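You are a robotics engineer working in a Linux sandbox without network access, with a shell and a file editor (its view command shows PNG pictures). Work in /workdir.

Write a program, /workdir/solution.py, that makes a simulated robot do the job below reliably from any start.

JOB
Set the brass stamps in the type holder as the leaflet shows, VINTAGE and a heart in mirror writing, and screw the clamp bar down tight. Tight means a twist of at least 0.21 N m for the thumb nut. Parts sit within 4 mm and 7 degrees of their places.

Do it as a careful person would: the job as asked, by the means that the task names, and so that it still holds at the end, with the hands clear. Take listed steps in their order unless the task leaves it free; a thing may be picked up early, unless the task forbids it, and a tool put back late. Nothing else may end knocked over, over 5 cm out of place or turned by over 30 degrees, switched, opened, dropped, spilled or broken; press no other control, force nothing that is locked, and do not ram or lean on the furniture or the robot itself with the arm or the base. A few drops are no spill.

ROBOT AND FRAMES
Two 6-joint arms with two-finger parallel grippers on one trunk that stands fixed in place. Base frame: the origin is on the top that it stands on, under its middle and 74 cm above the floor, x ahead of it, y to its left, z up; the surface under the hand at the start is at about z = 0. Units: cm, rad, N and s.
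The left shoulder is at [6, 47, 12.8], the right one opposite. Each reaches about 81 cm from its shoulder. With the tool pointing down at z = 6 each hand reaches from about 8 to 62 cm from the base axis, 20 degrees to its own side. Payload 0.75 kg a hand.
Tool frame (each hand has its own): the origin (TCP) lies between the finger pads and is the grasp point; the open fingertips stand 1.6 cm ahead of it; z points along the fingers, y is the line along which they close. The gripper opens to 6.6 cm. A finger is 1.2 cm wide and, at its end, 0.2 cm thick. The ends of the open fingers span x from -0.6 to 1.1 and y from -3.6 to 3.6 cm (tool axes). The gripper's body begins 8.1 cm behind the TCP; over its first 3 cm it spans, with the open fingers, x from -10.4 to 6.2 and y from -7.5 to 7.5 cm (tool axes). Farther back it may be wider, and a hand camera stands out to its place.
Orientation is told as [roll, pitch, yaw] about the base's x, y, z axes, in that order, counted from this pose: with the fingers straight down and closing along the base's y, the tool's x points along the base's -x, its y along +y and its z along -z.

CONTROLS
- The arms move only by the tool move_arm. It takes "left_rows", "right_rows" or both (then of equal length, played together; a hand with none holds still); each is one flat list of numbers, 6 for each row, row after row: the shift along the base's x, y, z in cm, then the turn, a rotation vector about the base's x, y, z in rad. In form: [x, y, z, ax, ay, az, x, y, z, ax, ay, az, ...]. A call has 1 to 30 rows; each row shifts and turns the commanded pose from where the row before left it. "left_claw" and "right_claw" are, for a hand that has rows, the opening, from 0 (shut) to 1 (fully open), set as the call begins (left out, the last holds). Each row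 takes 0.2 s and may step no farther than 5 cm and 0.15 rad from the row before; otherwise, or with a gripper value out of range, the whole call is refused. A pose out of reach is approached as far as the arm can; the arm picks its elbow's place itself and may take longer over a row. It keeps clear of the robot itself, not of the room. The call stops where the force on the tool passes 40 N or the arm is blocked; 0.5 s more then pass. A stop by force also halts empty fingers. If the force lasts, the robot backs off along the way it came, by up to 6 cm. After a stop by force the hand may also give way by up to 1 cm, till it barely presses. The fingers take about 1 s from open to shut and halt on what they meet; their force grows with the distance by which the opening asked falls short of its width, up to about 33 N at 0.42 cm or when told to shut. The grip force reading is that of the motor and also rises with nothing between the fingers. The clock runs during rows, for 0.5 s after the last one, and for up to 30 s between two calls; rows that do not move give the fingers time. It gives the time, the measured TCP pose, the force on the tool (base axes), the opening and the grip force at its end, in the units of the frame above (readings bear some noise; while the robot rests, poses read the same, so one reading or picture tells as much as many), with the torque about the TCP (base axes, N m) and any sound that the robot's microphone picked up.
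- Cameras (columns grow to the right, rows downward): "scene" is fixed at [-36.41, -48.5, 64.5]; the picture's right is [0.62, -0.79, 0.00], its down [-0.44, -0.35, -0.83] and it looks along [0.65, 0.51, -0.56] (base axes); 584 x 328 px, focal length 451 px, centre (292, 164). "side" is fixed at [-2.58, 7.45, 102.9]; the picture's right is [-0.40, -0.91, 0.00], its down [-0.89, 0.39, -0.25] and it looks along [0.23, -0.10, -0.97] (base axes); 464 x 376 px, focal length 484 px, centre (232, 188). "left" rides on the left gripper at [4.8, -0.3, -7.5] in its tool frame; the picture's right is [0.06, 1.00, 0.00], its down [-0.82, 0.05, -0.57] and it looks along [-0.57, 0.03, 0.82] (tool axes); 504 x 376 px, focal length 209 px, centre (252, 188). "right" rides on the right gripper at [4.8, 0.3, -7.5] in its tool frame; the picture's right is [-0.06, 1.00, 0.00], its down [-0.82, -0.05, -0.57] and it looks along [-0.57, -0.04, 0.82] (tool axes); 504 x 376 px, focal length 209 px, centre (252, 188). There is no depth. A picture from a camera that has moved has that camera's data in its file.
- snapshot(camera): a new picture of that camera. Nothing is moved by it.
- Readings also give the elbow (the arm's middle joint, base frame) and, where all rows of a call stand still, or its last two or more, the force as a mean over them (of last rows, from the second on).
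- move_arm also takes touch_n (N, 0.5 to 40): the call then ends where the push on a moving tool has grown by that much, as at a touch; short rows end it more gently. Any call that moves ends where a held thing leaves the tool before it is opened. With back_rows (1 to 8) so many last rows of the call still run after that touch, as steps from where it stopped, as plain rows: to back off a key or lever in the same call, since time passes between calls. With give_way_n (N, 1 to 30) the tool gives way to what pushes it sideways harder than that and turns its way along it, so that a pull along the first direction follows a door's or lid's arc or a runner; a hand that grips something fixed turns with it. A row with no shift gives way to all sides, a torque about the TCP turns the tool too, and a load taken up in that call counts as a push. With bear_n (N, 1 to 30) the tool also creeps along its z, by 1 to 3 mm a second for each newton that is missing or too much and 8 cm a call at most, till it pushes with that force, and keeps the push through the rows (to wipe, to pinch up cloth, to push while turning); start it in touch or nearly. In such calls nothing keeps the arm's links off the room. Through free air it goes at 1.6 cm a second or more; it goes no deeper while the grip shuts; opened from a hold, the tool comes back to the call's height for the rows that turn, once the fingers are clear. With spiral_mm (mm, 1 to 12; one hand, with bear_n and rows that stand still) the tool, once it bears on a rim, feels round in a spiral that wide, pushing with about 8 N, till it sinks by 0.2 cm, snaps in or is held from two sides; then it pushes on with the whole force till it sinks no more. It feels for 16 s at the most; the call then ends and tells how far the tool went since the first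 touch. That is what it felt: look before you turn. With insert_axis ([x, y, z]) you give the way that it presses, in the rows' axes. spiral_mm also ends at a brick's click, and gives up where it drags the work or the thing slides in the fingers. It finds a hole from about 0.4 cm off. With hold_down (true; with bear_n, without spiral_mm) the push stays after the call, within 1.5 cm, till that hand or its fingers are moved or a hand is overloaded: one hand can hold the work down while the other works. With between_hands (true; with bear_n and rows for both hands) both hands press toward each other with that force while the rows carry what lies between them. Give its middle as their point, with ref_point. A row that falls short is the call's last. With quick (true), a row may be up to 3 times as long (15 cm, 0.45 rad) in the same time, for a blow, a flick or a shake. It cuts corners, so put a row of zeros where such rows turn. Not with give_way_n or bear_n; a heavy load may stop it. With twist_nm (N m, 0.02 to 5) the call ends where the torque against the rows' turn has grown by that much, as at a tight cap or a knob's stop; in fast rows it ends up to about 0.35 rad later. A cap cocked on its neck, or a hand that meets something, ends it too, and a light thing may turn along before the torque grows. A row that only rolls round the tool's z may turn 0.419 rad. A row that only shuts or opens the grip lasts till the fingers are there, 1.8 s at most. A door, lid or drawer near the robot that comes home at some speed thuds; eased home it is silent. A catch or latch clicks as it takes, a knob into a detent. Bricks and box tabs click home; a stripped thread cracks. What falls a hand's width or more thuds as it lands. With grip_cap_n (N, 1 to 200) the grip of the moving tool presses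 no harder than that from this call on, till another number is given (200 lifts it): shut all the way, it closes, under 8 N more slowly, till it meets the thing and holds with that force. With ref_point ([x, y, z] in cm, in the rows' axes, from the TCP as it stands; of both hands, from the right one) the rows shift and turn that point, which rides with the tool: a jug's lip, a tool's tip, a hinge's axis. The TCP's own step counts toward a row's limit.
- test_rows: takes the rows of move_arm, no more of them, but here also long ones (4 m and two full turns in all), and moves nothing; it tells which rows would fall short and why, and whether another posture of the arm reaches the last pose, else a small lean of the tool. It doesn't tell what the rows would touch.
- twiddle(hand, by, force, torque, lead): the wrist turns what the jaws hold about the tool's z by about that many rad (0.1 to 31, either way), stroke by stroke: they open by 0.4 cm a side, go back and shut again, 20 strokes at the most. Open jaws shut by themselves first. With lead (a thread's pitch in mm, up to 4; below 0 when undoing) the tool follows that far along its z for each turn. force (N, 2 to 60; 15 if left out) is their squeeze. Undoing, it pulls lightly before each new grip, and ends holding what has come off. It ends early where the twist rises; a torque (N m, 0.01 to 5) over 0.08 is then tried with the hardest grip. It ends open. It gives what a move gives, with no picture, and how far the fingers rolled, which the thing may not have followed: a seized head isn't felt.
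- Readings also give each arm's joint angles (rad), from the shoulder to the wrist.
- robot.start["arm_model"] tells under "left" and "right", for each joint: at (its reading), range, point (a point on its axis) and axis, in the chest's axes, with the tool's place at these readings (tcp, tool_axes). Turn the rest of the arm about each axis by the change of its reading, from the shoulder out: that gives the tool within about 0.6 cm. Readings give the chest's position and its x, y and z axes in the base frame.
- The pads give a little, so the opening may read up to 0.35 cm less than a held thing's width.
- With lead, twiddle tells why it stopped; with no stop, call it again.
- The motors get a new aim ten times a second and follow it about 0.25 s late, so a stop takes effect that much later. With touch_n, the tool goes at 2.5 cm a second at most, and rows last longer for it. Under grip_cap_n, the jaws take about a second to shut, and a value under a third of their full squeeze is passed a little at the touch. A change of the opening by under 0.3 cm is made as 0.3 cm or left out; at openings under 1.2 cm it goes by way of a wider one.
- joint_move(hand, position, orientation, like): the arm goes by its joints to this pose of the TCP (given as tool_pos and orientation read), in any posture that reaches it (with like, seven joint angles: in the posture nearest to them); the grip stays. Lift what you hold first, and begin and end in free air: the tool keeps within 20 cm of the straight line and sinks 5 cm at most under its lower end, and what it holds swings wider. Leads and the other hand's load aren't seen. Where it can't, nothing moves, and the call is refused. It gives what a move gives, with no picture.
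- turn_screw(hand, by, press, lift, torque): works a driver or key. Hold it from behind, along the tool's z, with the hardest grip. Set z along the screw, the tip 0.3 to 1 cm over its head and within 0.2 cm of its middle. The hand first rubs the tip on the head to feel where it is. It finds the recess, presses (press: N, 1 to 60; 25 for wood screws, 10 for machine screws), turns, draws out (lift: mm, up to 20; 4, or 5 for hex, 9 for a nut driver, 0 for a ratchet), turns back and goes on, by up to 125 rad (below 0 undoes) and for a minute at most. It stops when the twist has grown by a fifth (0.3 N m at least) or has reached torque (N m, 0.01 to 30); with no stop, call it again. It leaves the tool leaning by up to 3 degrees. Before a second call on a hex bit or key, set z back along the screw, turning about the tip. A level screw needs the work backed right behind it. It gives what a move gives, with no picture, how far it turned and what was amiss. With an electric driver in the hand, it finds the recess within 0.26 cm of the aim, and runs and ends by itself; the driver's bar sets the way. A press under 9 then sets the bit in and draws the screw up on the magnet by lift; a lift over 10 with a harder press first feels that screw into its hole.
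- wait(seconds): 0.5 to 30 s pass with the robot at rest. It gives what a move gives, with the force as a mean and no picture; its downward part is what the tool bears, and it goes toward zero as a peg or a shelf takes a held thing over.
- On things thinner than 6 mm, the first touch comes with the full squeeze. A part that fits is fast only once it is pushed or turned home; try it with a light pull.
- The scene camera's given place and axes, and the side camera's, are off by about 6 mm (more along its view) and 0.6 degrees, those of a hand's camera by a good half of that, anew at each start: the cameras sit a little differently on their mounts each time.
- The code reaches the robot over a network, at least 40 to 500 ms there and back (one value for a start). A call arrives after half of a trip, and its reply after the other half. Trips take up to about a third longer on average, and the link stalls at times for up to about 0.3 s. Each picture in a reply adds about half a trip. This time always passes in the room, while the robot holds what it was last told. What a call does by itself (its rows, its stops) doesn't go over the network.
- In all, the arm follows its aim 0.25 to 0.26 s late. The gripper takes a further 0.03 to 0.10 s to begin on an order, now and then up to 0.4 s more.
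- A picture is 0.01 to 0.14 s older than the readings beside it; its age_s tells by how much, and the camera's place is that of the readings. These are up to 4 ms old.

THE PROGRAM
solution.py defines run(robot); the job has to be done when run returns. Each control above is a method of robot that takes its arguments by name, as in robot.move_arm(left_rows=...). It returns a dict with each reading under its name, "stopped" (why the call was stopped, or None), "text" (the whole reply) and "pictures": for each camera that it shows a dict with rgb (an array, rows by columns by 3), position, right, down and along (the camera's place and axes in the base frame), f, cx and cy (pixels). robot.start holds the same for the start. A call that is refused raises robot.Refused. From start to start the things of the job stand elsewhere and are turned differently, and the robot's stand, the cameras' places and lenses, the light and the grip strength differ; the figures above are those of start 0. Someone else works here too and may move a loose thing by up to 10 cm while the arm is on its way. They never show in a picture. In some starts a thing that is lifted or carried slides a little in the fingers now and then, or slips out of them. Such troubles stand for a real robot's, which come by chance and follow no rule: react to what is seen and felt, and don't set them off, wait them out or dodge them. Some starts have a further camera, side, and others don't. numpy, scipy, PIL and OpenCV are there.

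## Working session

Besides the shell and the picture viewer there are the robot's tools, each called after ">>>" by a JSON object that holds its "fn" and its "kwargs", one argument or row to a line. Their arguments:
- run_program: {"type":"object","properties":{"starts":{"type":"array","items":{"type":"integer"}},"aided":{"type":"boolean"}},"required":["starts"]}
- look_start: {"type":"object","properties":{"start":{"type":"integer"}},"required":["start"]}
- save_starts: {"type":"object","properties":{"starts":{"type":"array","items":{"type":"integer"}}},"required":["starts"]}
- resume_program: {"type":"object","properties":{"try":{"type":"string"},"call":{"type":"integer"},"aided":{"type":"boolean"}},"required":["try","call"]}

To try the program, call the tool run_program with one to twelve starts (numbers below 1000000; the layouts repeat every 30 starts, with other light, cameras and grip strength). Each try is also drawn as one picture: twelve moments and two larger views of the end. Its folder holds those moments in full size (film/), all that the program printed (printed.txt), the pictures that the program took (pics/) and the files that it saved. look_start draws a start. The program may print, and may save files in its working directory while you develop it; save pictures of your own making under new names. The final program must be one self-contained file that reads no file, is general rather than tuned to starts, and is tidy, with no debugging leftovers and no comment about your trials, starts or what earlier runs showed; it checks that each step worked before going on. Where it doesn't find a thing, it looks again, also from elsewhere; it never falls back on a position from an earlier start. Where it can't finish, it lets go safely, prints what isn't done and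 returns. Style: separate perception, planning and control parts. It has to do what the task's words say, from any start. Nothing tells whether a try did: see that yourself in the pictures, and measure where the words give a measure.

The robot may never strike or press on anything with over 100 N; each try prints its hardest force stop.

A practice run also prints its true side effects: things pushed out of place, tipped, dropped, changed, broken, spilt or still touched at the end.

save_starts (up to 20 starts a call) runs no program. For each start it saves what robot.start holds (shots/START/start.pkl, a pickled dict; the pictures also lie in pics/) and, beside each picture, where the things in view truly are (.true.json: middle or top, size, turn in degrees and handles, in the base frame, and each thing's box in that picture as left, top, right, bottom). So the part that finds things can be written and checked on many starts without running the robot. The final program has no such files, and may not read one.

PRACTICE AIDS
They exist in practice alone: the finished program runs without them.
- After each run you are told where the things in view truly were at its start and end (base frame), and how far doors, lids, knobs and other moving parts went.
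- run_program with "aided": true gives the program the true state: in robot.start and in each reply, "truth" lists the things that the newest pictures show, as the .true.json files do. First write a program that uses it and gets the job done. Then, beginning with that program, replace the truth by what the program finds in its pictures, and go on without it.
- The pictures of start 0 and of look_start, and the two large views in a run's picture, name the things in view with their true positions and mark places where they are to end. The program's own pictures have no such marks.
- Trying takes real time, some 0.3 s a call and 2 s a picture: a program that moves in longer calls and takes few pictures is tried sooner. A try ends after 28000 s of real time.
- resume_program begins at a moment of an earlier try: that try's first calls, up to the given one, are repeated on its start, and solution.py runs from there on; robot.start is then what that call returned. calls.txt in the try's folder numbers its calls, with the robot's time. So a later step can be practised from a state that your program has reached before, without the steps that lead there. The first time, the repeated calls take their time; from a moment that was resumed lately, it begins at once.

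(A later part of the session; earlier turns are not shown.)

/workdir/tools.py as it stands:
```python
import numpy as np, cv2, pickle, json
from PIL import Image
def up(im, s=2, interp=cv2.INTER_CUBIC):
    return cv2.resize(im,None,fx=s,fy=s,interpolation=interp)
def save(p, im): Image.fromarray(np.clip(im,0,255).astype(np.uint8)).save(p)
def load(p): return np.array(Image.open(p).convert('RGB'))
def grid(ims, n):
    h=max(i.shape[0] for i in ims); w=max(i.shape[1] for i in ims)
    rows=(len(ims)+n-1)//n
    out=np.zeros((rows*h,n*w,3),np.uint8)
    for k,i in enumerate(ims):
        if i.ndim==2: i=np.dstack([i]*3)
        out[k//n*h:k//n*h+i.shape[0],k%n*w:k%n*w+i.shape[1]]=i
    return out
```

```bash
cd /workdir && cat src/d_parts.py
```

```text
# ----------------------------------------------------------------------------------------------
# Perception: the loose parts
# ----------------------------------------------------------------------------------------------

# A part's frame lies in its middle. A stamp's letter faces +z, its top toward +y; the bar's nose is at +x.
STAMP_WIDTHS = {'V': 2.0, 'I': 1.2, 'N': 1.8, 'T': 1.7, 'A': 2.2, 'G': 2.3, 'E': 1.6, 'heart': 2.5, 'L': 1.4, 'H': 2.6}
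HALF = {name: np.array([width / 2, 1.1, 1.15]) for name, width in STAMP_WIDTHS.items()}
HALF.update(bar=np.array([3.55, 1.1, 0.5]), nut=np.array([1.5, 1.5, 0.6]))
LETTER_LEVEL, RELIEF, BAR_HOLE = 1.05, 0.2, -1.5
BRASS, BLUE, PALE = np.array([[0.25, 0, -0.475], [-0.325, 0, 0.25], [0, 1, -0.7]])
GLYPH_CELL, LETTER_CELL = 0.02, 0.08
# Half the width of each mirrored letter, and the middle lines of its strokes.
STROKES = {
    'V': (0.88, [[(-0.8, 1), (0, -0.68), (0.8, 1)]]),
    'I': (0.51, [[(-1, 0.68), (1, 0.68)], [(-1, -0.68), (1, -0.68)], [(0, -1), (0, 1)]]),
    'N': (0.84, [[(-0.67, 1), (-0.67, -1)], [(0.67, 1), (0.67, -1)], [(-0.75, -0.75), (0.75, 0.75)]]),
    'T': (0.76, [[(-1, 0.68), (1, 0.68)], [(0, -1), (0, 0.68)]]),
    'A': (1.0, [[(-0.88, -1), (0, 0.68), (0.88, -1)], [(-0.5, -0.31), (0.5, -0.31)]]),
    'G': (1.07, [[(0.91 * math.cos(t), 0.68 * math.sin(t)) for t in np.linspace(2.35, -3.04, 24)],
                 [(-1, -0.07), (-0.12, -0.07)]]),
    'E': (0.69, [[(-1, 0.68), (1, 0.68)], [(-1, -0.68), (1, -0.68)], [(0.53, -1), (0.53, 1)], [(-0.4, 0), (0.5, 0)]]),
    'L': (0.62, [[(-1, -0.68), (1, -0.68)], [(0.45, -1), (0.45, 1)]]),
    'H': (1.25, [[(-1.08, 1), (-1.08, -1)], [(1.08, 1), (1.08, -1)], [(-1, 0), (1, 0)]])}


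def centred_steps(half, cell):
    return np.arange(-round(half / cell), round(half / cell) + 1) * cell


def draw_glyph(name):
    """The raised shape on a stamp's face as an image, indexed by x and y."""
    places = grid_of(centred_steps(1.6, GLYPH_CELL), centred_steps(1.6, GLYPH_CELL), 0.0)
    image = np.zeros(places.shape[:2], np.uint8)

    def pixels(points):
        return ((np.array(points)[:, ::-1] + 1.6) / GLYPH_CELL).round().astype(np.int32)

    if name == 'heart':
        t = np.linspace(0, 2 * math.pi, 80)
        heights = 0.15 + 0.78 * np.cos(t) - 0.3 * np.cos(2 * t) - 0.12 * np.cos(3 * t) - 0.06 * np.cos(4 * t)
        return cv2.fillPoly(image, [pixels(np.c_[0.97 * np.sin(t) ** 3, heights])], 1)
    half_width, strokes = STROKES[name]
    cv2.polylines(image, [pixels(stroke) for stroke in strokes], False, 1, 15)
    return image * (np.abs(places[..., :2]) < (half_width, 0.84)).all(2)


def glyph_lines(glyph, sharp):
    """The outline of a raised shape: half way up its wall, or only the sharp upper rim where the wall is hidden."""
    lines = []
    for contour in cv2.findContours(glyph, cv2.RETR_LIST, cv2.CHAIN_APPROX_NONE)[0]:
        corners = cv2.approxPolyDP(contour, 1.2, True)[:, 0, ::-1] * GLYPH_CELL - 1.6
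        corners = np.c_[corners, np.full(len(corners), LETTER_LEVEL + sharp * RELIEF / 2)]
        for start, end in zip(corners, np.roll(corners, 1, axis=0)):
            if np.linalg.norm(end - start) > 0.12:
                inward = unit(np.cross(end - start, Z))
                lines.append(line(start, end, inward, PALE, 0.15, Z, sharp * (-inward - 0.1 * Z)))
    return lines


def prism_lines(corners, low, high, channel):
    """The outline of a prism over corners that run anticlockwise."""
    corners, lines = np.c_[corners, np.zeros(len(corners))], []
    for before, start, end in zip(np.roll(corners, 1, axis=0), corners, np.roll(corners, -1, axis=0)):
        side, last = unit(np.cross(end - start, Z)), unit(np.cross(start - before, Z))
        for one, other, faces in ((start + low * Z, start + high * Z, (side, last)),
                                  (start + low * Z, end + low * Z, (side, -Z)), (start + high * Z, end + high * Z, (side, Z))):
            lines += [line(one, other, -sum(faces), channel, 0.25, *order) for order in (faces, faces[::-1])]
    return lines


def ring(radius, count=24):
    angles = np.arange(count) * 2 * math.pi / count
    return radius * np.c_[np.cos(angles), np.sin(angles)]


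def hole_lines(centre, radius, channel):
    rim = np.c_[ring(radius, 16), np.zeros(16)]
    return [line(centre + start, centre + end, start + end, channel, 1) for start, end in zip(rim, np.roll(rim, 1, axis=0))]


def rectangle(half):
    return half[:2] * np.array([(1, 1), (-1, 1), (-1, -1), (1, -1)])


def letter_template(name):
    """Places on a stamp's face, and how much of the raised shape a camera sees at each."""
    places = grid_of(*[centred_steps(half - 0.02, LETTER_CELL) for half in HALF[name][:2]], LETTER_LEVEL)
    index = ((places[..., :2] + 1.6) / GLYPH_CELL).round().astype(int)
    return places, cv2.GaussianBlur(draw_glyph(name).astype(np.float32), (0, 0), 4)[index[..., 0], index[..., 1]]


TEMPLATES = {name: letter_template(name) for name in STAMP_WIDTHS}
LETTER_EDGES, LETTER_RIMS = ({name: Edges(glyph_lines(draw_glyph(name), sharp)) for name in STAMP_WIDTHS}
                             for sharp in (False, True))
OUTLINES = {name: Edges(prism_lines(rectangle(HALF[name]), -1.12, 1.15 - RELIEF, BRASS)) for name in STAMP_WIDTHS}
OUTLINES['bar'] = Edges(prism_lines(rectangle(HALF['bar']), -0.5, 0.5, BLUE) + hole_lines(np.array([BAR_HOLE, 0, 0.5]), 0.47, BLUE))
OUTLINES['nut'] = Edges(prism_lines(ring(1.5), -0.6, 0.6, BRASS) + hole_lines(0.6 * Z, 0.43, LIGHT))


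def views_of(views, point, most=6):
    """The nearest pictures that show the point."""
    showing = [view for view in views if (point - view.camera[:3, 3]) @ view.camera[:3, 2] > 3
               and view.at(view.project(point + [[[0.6, 0, 0], [-0.6, 0, 0], [0, 0.6, 0], [0, -0.6, 0]]]))[1].sum() >= 3]
    return sorted(showing, key=lambda view: np.linalg.norm(point - view.camera[:3, 3]))[:most]


def fit_edges(edges, start, views, reaches, spread):
    """Move a thing from the pose `start` until its edges lie on those in the pictures.

    Edges are sought within each of the reaches (cm) in turn; spread tells how far each coordinate of the
    pose may be off. Returns the pose and the share of its edges that the pictures bear out.
    """
    prior, twist, frame = np.diag(np.asarray(spread, float) ** -2), np.zeros(6), start
    for reach in reaches:
        matrix, vector, close, expected = prior.copy(), -prior @ twist, 0.0, 0
        for view in views:
            radius = max(2.0, reach * view.focal / np.linalg.norm(frame[:3, 3] - view.camera[:3, 3]))
            points, slope, offset, count = match_edges(view, edges, frame, radius)
            rows = twist_rows(points, slope, frame[:3, 3])
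            weighted = rows.T * edge_weights(offset, radius)
            matrix, vector = matrix + weighted @ rows, vector + weighted @ offset
            close, expected = close + np.exp(-offset ** 2 / 2).sum(), expected + count
        twist = twist + np.linalg.solve(matrix, vector)
        frame = twisted(start, twist, start[:3, 3])
    return frame, close / max(expected, 12)


def letter_match(name, frame, view):
    """Correlation of a picture with the letter of a stamp in about this pose, and the share of the letter in sight."""
    frame = fit_edges(LETTER_EDGES[name], frame, [view], (0.2, 0.1, 0.1), (0.1, 0.1, 0.1, 0.001, 0.001, 0.02))[0]
    places, template = TEMPLATES[name]
    colours, free = view.at(view.project(apply(frame, places)))
    return (np.corrcoef(colours[free] @ PALE, template[free])[0, 1], free.mean()) if free.mean() > 0.5 else (0.0, 0.001)


ON_FLAT = (1.0, 1.0, 0.01, 0.001, 0.001, 0.3)
ANY_POSE = (1.0, 1.0, 0.6, 0.3, 0.3, 0.3)


def fit_letter(name, start, views, spread=ON_FLAT):
    """Refine a stamp's pose by its letter. Also returns how well the nearest pictures match that letter."""
    frame = fit_edges(LETTER_EDGES[name], start, views, (0.3, 0.3, 0.2, 0.1, 0.1), spread)[0]
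    matches = np.array([(*letter_match(name, frame, view), np.linalg.norm(view.camera[:3, 3] - frame[:3, 3])) for view in views[:4]])
    return frame, np.average(matches[:, 0], weights=(matches[:, 1] / matches[:, 2]) ** 6) if views else 0.0


def spot_letters(views, centre, radius, level):
    """The best place of each letter among stamps that stand on the level: a list of (score, name, pose)."""
    steps = centred_steps(radius, LETTER_CELL)
    light = blend(views, grid_of(centre[0] + steps, centre[1] + steps, level + 1.15 + LETTER_LEVEL)) @ PALE
    light = np.nan_to_num(light, nan=20).astype(np.float32)
    middle, best = (len(steps) - 1) / 2, {name: (-1.0, name, None) for name in STAMP_WIDTHS}
    for degrees in range(0, 360, 10):
        turned = cv2.warpAffine(light, cv2.getRotationMatrix2D((middle, middle), -degrees, 1), light.shape,
                                borderMode=cv2.BORDER_REFLECT)
        for name, (_, template) in TEMPLATES.items():
            scores = cv2.matchTemplate(turned, template, cv2.TM_CCOEFF_NORMED)
            if scores.max() > best[name][0]:
                cell = np.unravel_index(scores.argmax(), scores.shape) + (np.array(template.shape) - 1) / 2
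                frame = flat_pose(*centre[:2], level + 1.15, math.radians(degrees))
                best[name] = (scores.max(), name, frame @ pose((*(cell - middle) * LETTER_CELL, 0)))
    return list(best.values())


def tilt_of(frame):
    return math.acos(min(1.0, max(-1.0, frame[2, 2])))


def height_of(name, frame):
    """Height of a part's middle above its lowest point."""
    up = np.abs(frame[2, :3])
    return 1.5 * math.hypot(*up[:2]) + 0.6 * up[2] if name == 'nut' else up @ HALF[name]


def righting(direction):
    """The least turn, as a rotation vector, that makes a direction point up."""
    normal = np.cross(direction, Z)
    return unit(normal) * math.atan2(np.linalg.norm(normal), direction[2])


def upper_axis(frame):
    """That one of a frame's six axis directions which points up the most, in the frame itself."""
    index = np.abs(frame[2, :3]).argmax()
    return np.eye(3)[index] * np.sign(frame[2, index])


def touching(name, frame, level):
    """The pose raised or lowered until the part's lowest point is on a level."""
    return shifted(frame, (level + height_of(name, frame) - frame[2, 3]) * Z)


def resting(name, frame, level):
    """The pose laid flat on a level."""
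    return touching(name, pose(frame[:3, 3], rot(righting(frame[:3, :3] @ upper_axis(frame))) @ frame[:3, :3]), level)


def fit_outline(name, starts, views, levels):
    """The best fit of a part's outline from several rough poses, laid flat on a level unless it clearly leans."""
    edges, loose = OUTLINES[name], ON_FLAT if name in STAMP_WIDTHS else ANY_POSE
    rough = sorted((fit_edges(edges, start, views[:4], (0.8, 0.8, 0.5, 0.3, 0.2, 0.1), loose) for start in starts),
                   key=lambda fit: -fit[1])
    free = max((fit_edges(edges, frame, views, (0.4, 0.3, 0.2, 0.1, 0.1), ANY_POSE) for frame, _ in rough[:3]),
               key=lambda fit: fit[1])
    flat = max((fit_edges(edges, resting(name, frame, level), views, (0.3, 0.2, 0.1, 0.1), ON_FLAT)
                for level in levels for frame in (rough[0][0], free[0])), key=lambda fit: fit[1])
    return free if free[1] > flat[1] + 0.08 else flat


def corners_of(name, margin=0.0):
    return np.array(list(itertools.product((1, -1), repeat=3))) * (HALF[name] + margin)


def tinted(view, parts):
    """A copy of the view that tells how much each pixel has the colour of brass and of the bar, but for known parts."""
    view, blueness = copy.copy(view), (view.rgb[..., 2] + 4) / (view.rgb[..., 0] + 4)
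    view.rgb = np.clip(np.dstack([(0.8 - blueness) / 0.15, (blueness - 1.2) / 0.2]), 0, 1)
    for name, frame in parts.items():
        view.blank(view.rgb, apply(frame, corners_of(name, 0.1)), 1)
    return view


BOX_TURNS = [turn for axes in itertools.permutations(np.eye(3)) for signs in itertools.product((1, -1), repeat=3)
             for turn in [np.array(axes) * signs] if np.linalg.det(turn) > 0]


def turn_to_letter(name, box, views):
    """Of the poses that fill the same box, that whose face shows the letter, or else one whose face is unseen."""
    body, middle = HALF[name] - RELIEF / 2 * Z, pose(-RELIEF / 2 * Z)

    def evidence(frame):
        facing = [view for view in views if unit(view.camera[:3, 3] - apply(frame, Z)) @ frame[:3, 2] > 0.35]
        if not facing:
            return 0.6 if frame[2, 2] < -0.7 else 0.7
        match = fit_letter(name, frame, facing, (0.1, 0.1, 0.1, 0.03, 0.03, 0.03))[1]
        return match if match > 0.8 else match / 2

    frames = [box @ middle @ pose(rotation=turn) @ inverse(middle) for turn in BOX_TURNS
              if np.abs(np.abs(turn) @ body - body).max() < 0.13]
    return max(((frame, evidence(frame)) for frame in frames), key=lambda entry: entry[1])


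def turn_to_hole(frame, views):
    """The bar's pose with the upper face on top and the hole at the end where the pictures show it."""
    def hole_contrast(candidate):
        face = np.sign(candidate[:3, 2] @ (views[0].camera[:3, 3] - candidate[:3, 3])) * 0.5 * Z
        inner, outer = (blend(views, apply(candidate, np.c_[ring(radius), np.zeros(24)] + face + BAR_HOLE * X)[None])[0]
                        for radius in (0.25, 0.8))
        return np.nan_to_num(np.abs(inner - outer)).sum()

    if frame[2, 2] < 0:
        frame = frame @ pose(rotation=rot(math.pi * X))
    return max(frame, frame @ pose(rotation=rot(math.pi * Z)), key=hole_contrast)


def is_upright(frame):
    return tilt_of(frame) < 0.9


# The leaflet's frame lies in the middle of its foot, z up along the sheet and x into it.
LEAFLET_HALF_WIDTH, LEAFLET_HEIGHT, LEAFLET_LEAN = 21.0, 29.5, 0.45
LEAFLET_EDGES = Edges([line((0, y, 1), (0, y, LEAFLET_HEIGHT), Y, 0 * X, 1, -X) for y in (-LEAFLET_HALF_WIDTH, LEAFLET_HALF_WIDTH)]
                      + [line((0, -LEAFLET_HALF_WIDTH, LEAFLET_HEIGHT), (0, LEAFLET_HALF_WIDTH, LEAFLET_HEIGHT), Z, 0 * X, 1, -X)])


def find_leaflet(board, views):
    """The leaflet stands behind the board. Returns its pose and how well the pictures bear it out."""
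    ahead = [view for view in views if view.camera[0, 2] > 0.3]
    starts = [board @ flat_pose(along, BOARD_HALF[1] + back, -MAT_LEVEL, math.pi / 2) @ pose(rotation=rot(LEAFLET_LEAN * Y))
              for back in (2, 6) for along in range(-12, 13, 3)]
    return max((fit_edges(LEAFLET_EDGES, start, ahead, (2, 2, 1.5, 1, 0.5, 0.3, 0.1), (2, 2, 0.01, 0.001, 0.001, 0.05))
                for start in starts), key=lambda fit: fit[1])


def inside(frame, points, low, high):
    """Which points lie over the rectangle from low to high in the frame."""
    local = apply(inverse(frame), points)[..., :2]
    return np.all((local > low[:2]) & (local < high[:2]), axis=-1)


FLOOR = 1.38


class Scene:
    """What the pictures have shown of the work: poses in the base frame."""

    def __init__(self):
        self.registration = Registration()
        self.gains, self.parts, self.unknown, self.leaflet = {}, {}, [], None

    @property
    def board(self):
        return self.registration.frame('board')

    @property
    def holder(self):
        return self.registration.frame('holder')

    def on_holder(self, points):
        return inside(self.holder, points, *HOLDER_BOXES[0])

    def ground(self, points):
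        """Height of the table, the board or the holder's plate under the points."""
        return np.where(self.on_holder(points), MAT_LEVEL + FLOOR, MAT_LEVEL * inside(self.board, points, -BOARD_HALF, BOARD_HALF))

    def levels_near(self, point, radius=2.5):
        return np.unique(self.ground(point + np.c_[ring(radius, 8), np.zeros(8)]))

    def bears(self, name, frame):
        """Whether the ground is right under a part that is level, and nowhere higher."""
        bottom = frame[2, 3] - height_of(name, frame)
        return (np.abs(self.levels_near(frame[:3, 3], 0.3) - bottom).min() < 0.2
                and self.ground(apply(frame, corners_of(name, -0.3))).max() < bottom + 0.2)

    def carry_along(self, holder_before):
        """What lies on the holder has moved with it."""
        for name, frame in self.parts.items():
            if inside(holder_before, frame[:3, 3], *HOLDER_BOXES[0]):
                self.parts[name] = self.holder @ inverse(holder_before) @ frame

    def register(self, views):
        """Find the board, the holder and the leaflet in pictures from all over the table."""
        registration, before = self.registration, self.holder
        for view in views:
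            registration.place(view)
        places, colours = top_view(views, MAT_LEVEL + 0.5)
        registration.restart('board', find_board(places, colours))
        if not self.gains:
            mat = places[inside(self.board, places, 2 - MAT_HALF, MAT_HALF - 2)][None]
            for hand in SIDE:
                own = [view for view in views if view.hand == hand]
                self.gains[hand] = (70 / np.nanmedian(blend(own, mat)[0], axis=0)).astype(np.float32)
                for view in own:
                    view.rgb *= self.gains[hand]
        registration.restart('holder', find_holder(*top_view(views, MAT_LEVEL + PLATE_TOP)))
        registration.absorb(views, (24, 24, 16, 16, 10, 10, 6, 6, 4, 3, 2, 2))
        self.carry_along(before)
        self.leaflet, support = find_leaflet(self.board, views)
        return min(support, *[support_of(name, views) for name in ('board', 'holder')]) > 0.35

    def track(self, view):
        """Refine the poses of the arm and the holder with one picture. False if the holder is not in its place."""
        registration, before = self.registration, self.holder
        saved = registration.x.copy(), registration.covariance.copy()
        registration.loosen(view.hand, 0.15)
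        registration.absorb([view], (8, 5, 3, 2, 2))
        if view.support['holder'][1] > 25 and support_of('holder', [view]) < 0.35:
            registration.x, registration.covariance = saved
            registration.place(view)
            return False
        self.carry_along(before)
        return True

    def confirm(self, name, views):
        """Check that a part is about where it was, and refine its pose."""
        frame = self.parts[name]
        views = views_of(views, frame[:3, 3])
        if not views:
            return False
        if name in STAMP_WIDTHS and is_upright(frame):
            frame, score = fit_letter(name, frame, views)
            found = score > 0.84
        else:
            frame, score = fit_edges(OUTLINES[name], frame, views, (0.6, 0.4, 0.3, 0.2, 0.1, 0.1), ON_FLAT)
            found = score > 0.4
        if found:
            self.parts[name] = frame
        return found

    def blobs(self, views, near=None):
        """Patches in the colours of the parts that no known part accounts for: a list of (blue, places)."""
        places = grid_of(np.arange(6, 56, 0.25), np.arange(-50, 50, 0.25), 0.0)
        places[..., 2] = self.ground(places) + 0.7
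        free = ~inside(self.holder, places, (-17.5, -1.9), (PLATE_ENDS[0] - 1, 1.9))
        free &= ~inside(self.leaflet, places, (-1, -LEAFLET_HALF_WIDTH), (99, LEAFLET_HALF_WIDTH))
        if near is not None:
            free &= np.linalg.norm(places - near, axis=2) < 7
        votes, found = np.nan_to_num(blend((tinted(view, self.parts) for view in views), places, 2)), []
        for blue in (0, 1):
            mask = cv2.morphologyEx(np.uint8((votes[..., blue] > 0.52) & free), cv2.MORPH_OPEN, np.ones((4, 4)))
            count, labels = cv2.connectedComponents(mask)
            found += [(blue, places[labels == k]) for k in range(1, count) if np.sum(labels == k) > 20]
        return found

    def find_letters(self, places, views, least):
        """Take in the upright stamps in a patch whose letters match at least so well."""
        centre, candidates = places.mean(0), []
        radius = np.linalg.norm(places - centre, axis=1).max() + 1.2
        for level in self.levels_near(centre):
            spotted = sorted(spot_letters(views_of(views, centre), centre, radius, level), key=lambda entry: -entry[0])
            candidates += [(name, *fit_letter(name, frame, views_of(views, frame[:3, 3])))
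                           for score, name, frame in spotted[:4] if score > 0.65]
        taken = False
        for name, frame, score in sorted(candidates, key=lambda entry: -entry[2]):
            nearest = min([np.linalg.norm((frame - other)[:2, 3]) - HALF[known].min() for known, other in self.parts.items()] + [9])
            if score > (0.95 if name in self.parts else least) and self.bears(name, frame) and nearest > 0.7 * HALF[name].min():
                self.parts[name], taken = frame, True
        return taken

    def fit_patch(self, name, places, views):
        """The pose of a part that fits a patch best, and a score for it."""
        centre = places.mean(0)
        views, levels = views_of(views, centre, 8), self.levels_near(centre)
        if not views:
            return None, 0.0
        if name == 'bar':
            along = np.linalg.svd(places[:, :2] - centre[:2], full_matrices=False)[2][0]
            turns = [rot(math.atan2(along[1], along[0]) * Z) @ rot(roll * X) for roll in (0, -0.5, 0.5, math.pi / 2)]
        elif name == 'nut':
            turns = [np.eye(3)] + [rot(yaw * Z) @ rot(tilt * X) for tilt in (0.5, 1.5) for yaw in np.arange(6) * math.pi / 3]
        else:
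            turns = [rot(yaw * Z) @ rot(axis * math.pi / 2) for axis in (0 * X, X, Y) for yaw in np.arange(6) * math.pi / 6]
        starts = [touching(name, pose(centre, turn), level) for turn in turns for level in levels]
        if name == 'bar':
            starts = [start @ pose(shift * X) for start in starts for shift in (-1, 0, 1)]
        frame, score = fit_outline(name, starts, views, levels)
        if name == 'bar':
            return turn_to_hole(frame, views), score
        if name == 'nut':
            return frame if frame[2, 2] > 0 else frame @ pose(rotation=rot(math.pi * X)), score
        frame, evidence = turn_to_letter(name, frame, views)
        return frame, score + 0.3 * (evidence - 0.7)

    def identify(self, views, near=None, close=False):
        """Find the parts that are not yet known. From afar, only what is beyond doubt is taken in.

        What is left over is kept in `unknown`, to be looked at more closely or kept clear of.
        """
        while any([self.find_letters(places, views, 0.86 if close else 0.94)
                   for blue, places in self.blobs(views, near) if not blue]):
            pass
        fits = [(name, *self.fit_patch(name, places, views)) for blue, places in self.blobs(views, near)
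                for name in HALF if name not in self.parts and (name == 'bar') == blue and (close or name == 'nut')]
        for name, frame, score in sorted(fits, key=lambda entry: -entry[2]):
            clear = score > 0.45 if close else score > 0.7 and tilt_of(frame) < 0.02
            if clear and name not in self.parts and all(
                    np.linalg.norm((frame - other)[:3, 3]) > 1.0 for other in self.parts.values()):
                self.parts[name] = frame
        kept = [spot for spot in self.unknown if near is not None and np.linalg.norm(spot - near) > 7]
        patches = sorted((places for _, places in self.blobs(views, near)), key=len, reverse=True)
        self.unknown = kept + [places.mean(0) for places in patches] if len(self.parts) < len(HALF) else []
```

```bash
cd /workdir && cat src/e_plan.py; cat tmp/q8.py; cat tmp/q0.py
```

```text
# ----------------------------------------------------------------------------------------------
# Planning: reach, clearance and paths
# ----------------------------------------------------------------------------------------------

JOINT_LOW = np.array([-2.9, -1.7, 0.45, -2.9, 0.25, -2.85])
JOINT_HIGH = np.array([2.9, 1.15, 2.95, 2.9, 2.08, 2.85])
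TRAVEL_HEIGHT = 9.5


def box_surface(low, high, spacing):
    steps = [np.linspace(a, b, math.ceil((b - a) / spacing) + 1) for a, b in zip(low, high)]
    points = np.array(list(itertools.product(*steps)))
    return points[np.any((points == low) | (points == high), axis=1)]


def finger_points():
    depths = (0, 0.4, 0.8, 1.2, 1.7, 2.3, 3.0, 3.8, 4.6, 5.6, 6.6)
    return np.array([(x, y, 1.55 - depth) for depth in depths for y in (0.08 * depth, min(0.22 + 0.43 * depth, 2.6))
                     for x in np.linspace(-0.27 - 0.37 * depth, 0.83 + 0.21 * depth, 4)])


FINGER_POINTS = finger_points()
# Spheres (x, y, z, radius) that cover the gripper's body, its camera and the wrist.
HAND_SPHERES = np.vstack([np.c_[points, np.full(len(points), 0.6)] for points in (
    box_surface((-10.0, -2.6, -13.5), (5.8, 2.6, -8.5), 1.8), box_surface((-3.1, -7.1, -11.5), (3.1, 7.1, -6.6), 1.8))]
    + [(4.8, 0, -8.3, 1.3), (0, 0, -16, 4.5), (0, 0, -20, 4.5)])


def box_distances(points, boxes):
    """Signed distance of each point to the nearest of the boxes (pose, half sizes)."""
    frames, halves = np.array([box[0] for box in boxes]), np.array([box[1] for box in boxes])
    beyond = np.abs((points - frames[:, None, :3, 3]) @ frames[:, :3, :3]) - halves[:, None]
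    return (np.linalg.norm(np.maximum(beyond, 0), axis=2) + np.minimum(beyond.max(2), 0)).min(0)


def clearance(tool, opening, boxes, load=None):
    """Least distance from the hand, and the points it carries, to the boxes."""
    fingers = np.vstack(both_fingers(FINGER_POINTS, opening) + ([] if load is None else [load]))
    body = box_distances(apply(tool, HAND_SPHERES[:, :3]), boxes) - HAND_SPHERES[:, 3]
    return min(box_distances(apply(tool, fingers), boxes).min(), body.min() - 0.4)


def reachable(hand, tool):
    q = joint_angles(hand, tool)
    return bool(np.all((q > JOINT_LOW) & (q < JOINT_HIGH)))


def backed_off(tool, distance):
    return shifted(tool, -distance * tool[:3, 2])


def hovering(tool):
    """The pose above a grasp from which the hand looks at it and travels."""
    hover = backed_off(tool, 4.0)
    return shifted(hover, max(1.0, TRAVEL_HEIGHT - hover[2, 3]) * Z)


def route(hand, start, goal, opening, boxes, load=None):
    """A path of joint angles between two raised poses, by way of the room near the robot if need be."""
    def drawn_back(q):
        tool = forward(hand, q)
        return joint_angles(hand, tool_pose((min(tool[0, 3], 26), tool[1, 3], max(tool[2, 3], 13)),
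                                            yaw=yaw_of(tool @ np.diag([-1, 1, -1, 1]))))

    best = (-np.inf, None)
    for stops in ([], [drawn_back(start)], [drawn_back(goal)], [drawn_back(start), drawn_back(goal)]):
        corners = [start] + stops + [goal]
        path = [q for a, b in zip(corners, corners[1:]) for q in joint_path(hand, a, b)]
        room = [clearance(forward(hand, q), opening, boxes, load) for q in [start] + path]
        if min(room) > min(0.8, room[0] - 0.1, room[-1] - 0.1):
            return path
        best = max(best, (min(room), path), key=lambda entry: entry[0])
    return best[1]


def obstacles(scene, without=None):
    """Boxes (pose, half sizes) round all that the hand must keep clear of."""
    def box(frame, low, high):
        return frame @ pose(np.add(low, high) / 2), np.subtract(high, low) / 2

    boxes = [box(np.eye(4), (-50, -99, -9), (99, 99, 0)), box(scene.board, (*-BOARD_HALF, -9), (*BOARD_HALF, 0)),
             box(scene.holder, (STUD - 0.4, -0.4, 0), (STUD + 0.4, 0.4, STUD_TOP)),
             box(scene.leaflet, (-0.9, -LEAFLET_HALF_WIDTH - 0.6, -9), (14, LEAFLET_HALF_WIDTH + 0.6, LEAFLET_HEIGHT + 1))]
    boxes += [box(scene.holder, *corners) for corners in HOLDER_BOXES]
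    for yaw in np.arange(4) * math.pi / 4:
        boxes += [box(flat_pose(0, 0, 0, yaw), (-5.2, -2.2, 0), (5.2, 2.2, 16))]
        boxes += [box(flat_pose(*shoulder(hand)[:2], 0, yaw), (-10, -4, 0), (10, 4, 18)) for hand in SIDE]
    return (boxes + [(frame, HALF[name]) for name, frame in scene.parts.items() if name != without]
            + [(pose(spot), np.array([1.3, 1.3, 1.6])) for spot in scene.unknown])


def strain(hand, tool):
    """Grows where the arm is stretched or the hand leans."""
    return 2 * max(0.0, 0.9 - joint_angles(hand, tool)[2]) + 2 * (1 + tool[2, 2])


def look_poses(point, boxes, count, hand):
    """A hand, if it can be the given one, and poses from which it sees a point closely from different sides."""
    options = []
    for side in SIDE:
        poses = []
        for yaw, pitch in itertools.product(np.arange(-3, 5) * math.pi / 4, (0, -0.3, 0.25, -0.55)):
            turn = tool_pose((0, 0, 0), 0, pitch, yaw)[:3, :3]
            tool = pose(point - turn @ (-3.6, 0, 5.6), turn)
            tool[2, 3] = max(tool[2, 3], 7.0)
            if reachable(side, tool) and reachable(side, hovering(tool)) and clearance(tool, FULL_OPENING, boxes) > 0.8:
                poses += [] if poses and poses[-1][0] == yaw else [(yaw, tool)]
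        chosen = [poses[int(k * len(poses) / min(count, len(poses)))][1] for k in range(min(count, len(poses)))]
        options.append((len(poses) + 0.5 * (side == hand), side, sorted(chosen, key=lambda tool: joint_angles(side, tool)[5])))
    return max(options, key=lambda option: option[0])[1:]


# ----------------------------------------------------------------------------------------------
# Planning: grasps, and the way of each part to its seat
# ----------------------------------------------------------------------------------------------

LINE = ('V', 'I', 'N', 'T', 'A', 'G', 'E', 'heart')
ORDER = LINE + ('bar', 'nut')
STUD, STUD_TOP, THREAD_PITCH = -5.5, 2.98, 0.125
SEATS = {name: pose((STOP_FACE - sum(STAMP_WIDTHS[other] for other in LINE[:k]) - HALF[name][0], 0, FLOOR + 1.15))
         for k, name in enumerate(LINE)}
SEATS.update(bar=pose((STUD - BAR_HOLE, 0, FLOOR + 0.5)), nut=pose((STUD, 0, FLOOR + 1.6)))

# A grasp is the tool's pose in the part's frame, and the width that it spans.
Grasp = collections.namedtuple('Grasp', 'tool width')
# The hand takes the part at `frame`, to its seat or, if there is a target, to that pose on the table.
Move = collections.namedtuple('Move', 'cost hand frame grasp opening target')


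def grasp_of(name, tip, closing, approach):
    """The grasp with the middle of the fingertips at tip."""
    turn = np.array([np.cross(closing, approach), closing, approach]).T
    width = 3.0 if name == 'nut' and abs(closing[2]) < 0.5 else 2 * np.abs(closing) @ HALF[name]
    return Grasp(pose(tip - turn @ FINGERTIP, turn), width)


def twins(name, frame):
    """The poses of a part that look just like this one."""
    count = {'nut': 24, 'I': 2, 'N': 2}.get(name, 1)
    return [frame @ flat_pose(0, 0, 0, 2 * math.pi * k / count) for k in range(count)]


def setting_grasps(name):
    """Grasps with which a part goes into the holder: above the rails, and clear of the stamp before."""
    if name == 'nut':
        return [grasp_of(name, (-FINGERTIP[0], 0, z), Y, -Z) for z in (-0.33, -0.2)]
    tips = [(x, 0, z) for x in (-0.5, -2.0, 0.6) for z in (-0.28, -0.1)] if name == 'bar' else [(min(0, HALF[name][0] - 0.95), 0, 0.1)]
    return [grasp_of(name, tip, closing, -Z) for tip in tips for closing in (Y, -Y)]


def carrying_grasps(name, frame):
    """Grasps across a part as it lies, with the hand leaning more or less."""
    closings = [rot(yaw * Z) @ Y for yaw in np.arange(12) * math.pi / 6] if name == 'nut' else [Y, -Y]
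    closings += [X, -X] if name in STAMP_WIDTHS else [Z, -Z]
    grasps = []
    for closing in closings:
        if abs(frame[2, :3] @ closing) < 0.7:
            down = unit(closing * (frame[2, :3] @ closing) - frame[2, :3])
            approaches = [rot(closing * lean) @ down for lean in np.radians(np.arange(-50, 51, 10))]
            grasps += [grasp_of(name, depth * approach, closing, approach) for approach in approaches for depth in (0.3, -0.1)]
    return grasps


def screwing_range(hand, tool, boxes):
    """The longest stretch of the wrist's roll over which the hand is free, with the tool in this place."""
    q, stretches = joint_angles(hand, tool), []
    for free, rolls in itertools.groupby(np.linspace(-2.75, 2.75, 23), lambda roll: reachable(hand, forward(hand, [*q[:5], roll]))
                                         and clearance(backed_off(forward(hand, [*q[:5], roll]), 0.6), 4.0, boxes) > 0.3):
        stretches += [list(rolls)] * free
    return max(((rolls[0], rolls[-1]) for rolls in stretches), key=np.ptp, default=(0, 0))


class Planner:
    """Finds the next move of one part: to its seat, or else to a place from where it takes the fewest moves."""

    def __init__(self, scene, name, least_room=0.1):
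        self.scene, self.name, self.least_room = scene, name, least_room
        self.boxes = obstacles(scene, name)
        self.spots, self.ways = self.free_spots(), {}
        self.seat_costs = [{hand: self.seat_cost(hand, grasp) for hand in SIDE} for grasp in setting_grasps(name)]

    def free_spots(self):
        """Roomy places on the mat or the table, with a cost for each; some that both hands reach are among them."""
        places = grid_of(np.arange(13, 42, 1.0), np.arange(-40, 41, 1.0), 0.0).reshape(-1, 3)
        places[:, 2] = self.scene.ground(places)
        to_edge = np.abs((np.abs(apply(inverse(self.scene.board), places)[:, :2]) - BOARD_HALF).max(1))
        room = np.minimum(box_distances(places + 1.1 * Z, self.boxes[2:]), to_edge + 1.5) - HALF[self.name].max()
        costs = np.where(room > 1.5, 0.5 * np.maximum(5 - room, 0) + 0.3 * (places[:, 2] == 0) + 0.02 * np.abs(places[:, 0] - 25), np.inf)
        spots = []
        for limit in (7, 7, 7, 7, 14, 14, 40, 40, 40, 40):
            near = np.where(np.abs(places[:, 1]) <= limit, costs + 0.02 * np.abs(places[:, 1]), np.inf)
            if near.min() < np.inf:
                spots.append((near.min(), places[near.argmin()]))
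                costs[np.linalg.norm(places - spots[-1][1], axis=1) < (4 if limit < 40 else 12)] = np.inf
        return spots

    def access(self, hand, tool, width):
        """Cost and finger opening for taking or leaving a part at this tool pose; the cost is inf where it can't be."""
        if tool[2, 2] < -0.55 and reachable(hand, tool) and reachable(hand, hovering(tool)):
            best = (np.inf, None)
            for gap, cost in ((0.9, 0.0), (0.45, 0.3)):
                room = np.inf
                for at, opening in ((tool, gap), (tool, 0), (backed_off(tool, 1.3), gap), (backed_off(tool, 3), gap), (hovering(tool), gap)):
                    if room > self.least_room:
                        room = min(room, clearance(at, width + 2 * opening, self.boxes))
                if room > self.least_room:
                    best = min(best, (cost + 3 * max(0.0, 0.4 - room) + strain(hand, tool), width + 2 * gap))
            return best
        return np.inf, None

    def seat_cost(self, hand, grasp):
        tool = self.scene.holder @ SEATS[self.name] @ grasp.tool
        if self.name == 'nut':
            stroke = np.ptp(screwing_range(hand, tool, self.boxes))
            return 0.3 * (5.5 - stroke) + 2 * strain(hand, tool) if stroke > 1.5 else np.inf
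        free = reachable(hand, tool) and reachable(hand, hovering(tool)) and clearance(backed_off(tool, 1.2), 3.4, self.boxes) > 0.2
        return 2 * strain(hand, tool) if free else np.inf

    def direct(self, frame, enough=-1.0):
        """The best move from this pose straight to the seat, or the first that is good enough."""
        best = Move(np.inf, None, None, None, None, None)
        for rank, (grasp, seat_costs) in enumerate(zip(setting_grasps(self.name), self.seat_costs)):
            for twin, hand in itertools.product(twins(self.name, frame), SIDE):
                if seat_costs[hand] < best.cost and best.cost > enough:
                    cost, opening = self.access(hand, twin @ grasp.tool, grasp.width)
                    cost += seat_costs[hand] + 0.04 * rank + 0.03 * abs(joint_angles(hand, twin @ grasp.tool)[5])
                    best = min(best, Move(cost, hand, twin, grasp, opening, None), key=lambda move: move.cost)
        return best if best.hand else None

    def targets(self, frame, stood_up):
        """Poses in which to leave the part: (cost, pose at release, pose once it has settled, key)."""
        upper = upper_axis(frame)
        uppers = [Z] if stood_up else [X, -X, Y, -Y] if upper[2] < 0 else [upper]
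        for upper, (number, (cost, spot)), step in itertools.product(uppers, enumerate(self.spots), range(12)):
            turn, yaw = righting(frame[:3, :3] @ upper), rot(step * math.pi / 6 * Z)
            settled = touching(self.name, pose(spot, yaw @ rot(turn) @ frame[:3, :3]), spot[2])
            # A part that is let go a little short of level falls into place by itself.
            for short in (0, 0.2) if self.name in STAMP_WIDTHS else (0, 0.25, 0.95):
                if short == 0 or short < np.linalg.norm(turn) - 0.1:
                    released = pose(spot, yaw @ rot(turn - short * unit(turn)) @ frame[:3, :3])
                    yield cost + 2 * short, touching(self.name, released, spot[2]), settled

    def way(self, frame, moves):
        """The first of at most so many moves from a pose to the seat."""
        key = (moves, *frame.round(1).ravel())
        if key not in self.ways:
            self.ways[key] = self.direct(frame, 1.5) if moves == 1 else self.relay(frame, self.picks(frame), moves)
        return self.ways[key]

    def picks(self, frame):
        found = [(*self.access(hand, frame @ grasp.tool, grasp.width), hand, grasp, depth)
                 for hand in SIDE for depth, grasp in zip(itertools.cycle((0, 0.3)), carrying_grasps(self.name, frame))]
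        return [Move(cost + shallow, hand, frame, grasp, opening, None) for cost, opening, hand, grasp, shallow in found if cost < np.inf]

    def relay(self, frame, picks, moves):
        """The best of the picks with a target from which one move fewer leads to the seat (none needs to, if moves is 1)."""
        targets = [target for stood_up in ((True,) if moves == 2 else (True, False)) for target in self.targets(frame, stood_up)]
        options = [(pick.cost + cost + 2 * (1 + released[2, :3] @ pick.grasp.tool[:3, 2]), pick, released, settled)
                   for pick in picks for cost, released, settled in targets if released[2, :3] @ pick.grasp.tool[:3, 2] < -0.55]
        best, left = Move(np.inf, None, None, None, None, None), 12
        for least, pick, released, settled in sorted(options, key=lambda option: option[0]):
            if least > best.cost or not left:
                break
            tool = released @ pick.grasp.tool
            cost = self.access(pick.hand, tool, pick.grasp.width)[0]
            onward = cost < np.inf and (pick if moves == 1 else self.way(settled, moves - 1))
            if onward:
                turning = abs(joint_angles(pick.hand, tool)[5] - joint_angles(pick.hand, frame @ pick.grasp.tool)[5])
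                cost += least - 2 * (1 + tool[2, 2]) + 0.05 * turning + 0.5 * onward.cost
                best, left = min(best, pick._replace(cost=cost, target=released), key=lambda move: move.cost), left - 1
        return best if best.hand else None

    def next_move(self):
        frame = self.scene.parts[self.name]
        move, picks = self.direct(frame), None
        for moves in (2, 3, 4):
            if move is None or move.cost > 3.5 and moves == 2:
                picks = self.picks(frame) if picks is None else picks
                other = self.relay(frame, picks, moves)
                move = other if move is None or other and other.cost + 1.5 < move.cost else move
        return move
import sys; sys.path.insert(0,'/workdir/tmp')
from q0 import *
import glob,json
def scene_of(s):
    T={}
    for f in sorted(glob.glob(f'shots/{s}/pics/*.true.json')):
        d=json.load(open(f)); d=d if isinstance(d,list) else d.get('things',d)
        for t in d: T[t['name']]=t
    sc=Scene(); tp=lambda n:[*T[n]['centre'][:2],np.radians(T[n]['yaw'])]
    sc.registration.x[18:21]=tp('type board'); sc.registration.x[21:24]=tp('type holder')
    l=T['leaflet']; sc.leaflet=flat_pose(*l['centre'][:2],0,np.radians(l['yaw']+90))@pose((-9.1,0,0),rot(.45*Y))
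    for n,tn in TN.items():
        if tn not in T: print(s,'no truth',n); continue
        t=T[tn]; F=flat_pose(*t['centre'],np.radians(t['yaw'])); tilt=np.radians(t['tilt'])
        loc=apply(inverse(sc.board),F[:3,3])[:2]; k=np.argmax(np.abs(loc)-BOARD_HALF); out=sc.board[:3,k]*np.sign(loc[k])
        if t['tilt']>80:
            ax=X if abs(t['centre'][2]-1.1)<.05 and n!='A' or (n=='A' and s==11) else Y
            if ax is X: c=[F@pose(rotation=rot(sg*np.pi/2*X)) for sg in (1,-1)]
            else: c=[F@pose(rotation=rot(a*Z)@rot(np.pi/2*Y)) for a in np.arange(4)*np.pi/2]
            F=touching(n,max(c,key=lambda G:G[:3,2]@out),0)
        elif t['tilt']>3: F=pose(F[:3,3],rot(np.cross(Z,out)*tilt)@F[:3,:3])
        else: F=touching(n,F,MAT_LEVEL if F[2,3]>HALF[n][2]+.6 else 0)
        sc.parts[n]=F
    return sc
if __name__=='__main__':
  for s in ([int(a) for a in sys.argv[1:]] or range(30)):
    sc=scene_of(s); out=[]; t0=time.time()
    for n in ORDER:
        if n not in sc.parts: continue
        d=n+':'
        for k in range(5):
            t1=time.time(); m=Planner(sc,n).next_move()
            if m is None: m=Planner(sc,n,-.2).next_move(); d+='!'
            if m is None: d+='FAIL'; break
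            lean=lambda T:round(np.degrees(np.arccos(min(1,-T[2,2]))))
            d+=m.hand[0].upper()+(f'{lean(m.frame@m.grasp.tool)}' if lean(m.frame@m.grasp.tool) else '')+(f'({m.cost:.1f})' if m.cost>2.5 else '')+(f'[{time.time()-t1:.0f}s]' if time.time()-t1>4 else '')
            if m.target is None: break
            d+=f'>{lean(m.target@m.grasp.tool) or ""}@{m.target[0,3]:.0f},{m.target[1,3]:.0f} '; sc.parts[n]=resting(n,m.target,float(sc.ground(m.target[:3,3])))
        sc.parts[n]=sc.holder@SEATS[n]; out.append(d)
    print(s,' | '.join(out),'%.0fs'%(time.time()-t0),flush=True)
import sys; sys.path.insert(0,'/workdir')
from core import *; import pickle,time
from tools import *
np.set_printoptions(precision=2,suppress=True,linewidth=220)
STARTS=(0,1,2,4,5,8,9,11,12,15,20,23)
WID={'V':2.0,'I':1.2,'N':1.8,'T':1.7,'A':2.2,'G':2.3,'E':1.6,'heart':2.5,'L':1.4,'H':2.6}
TN={**{k:f'letter {k.lower()} stamp' for k in WID},'heart':'heart stamp','bar':'blue clamp bar','nut':'thumb nut'}
def get(s):
    truth,x,cov,mounts,D=pickle.load(open(f'/workdir/tmp/cache{s}.pkl','rb')); reg=Registration(); reg.x,reg.covariance,reg.mounts=x,cov,mounts; V={}
    for k,ds in D.items():
        V[k]=[]
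        for d in ds: v=View.__new__(View); v.__dict__.update(d); v.rgb=v.rgb.astype(np.float32); V[k].append(v)
    return truth,reg,V
def crop(v,c,r=40,s=3):
    p=v.project(np.array(c,float)); M=np.array([[s,0,r*s-s*p[0]],[0,s,r*s-s*p[1]]]); return np.clip(cv2.warpAffine(v.rgb*1.3,M,(2*r*s,2*r*s),flags=cv2.INTER_CUBIC),0,255).astype(np.uint8)
```

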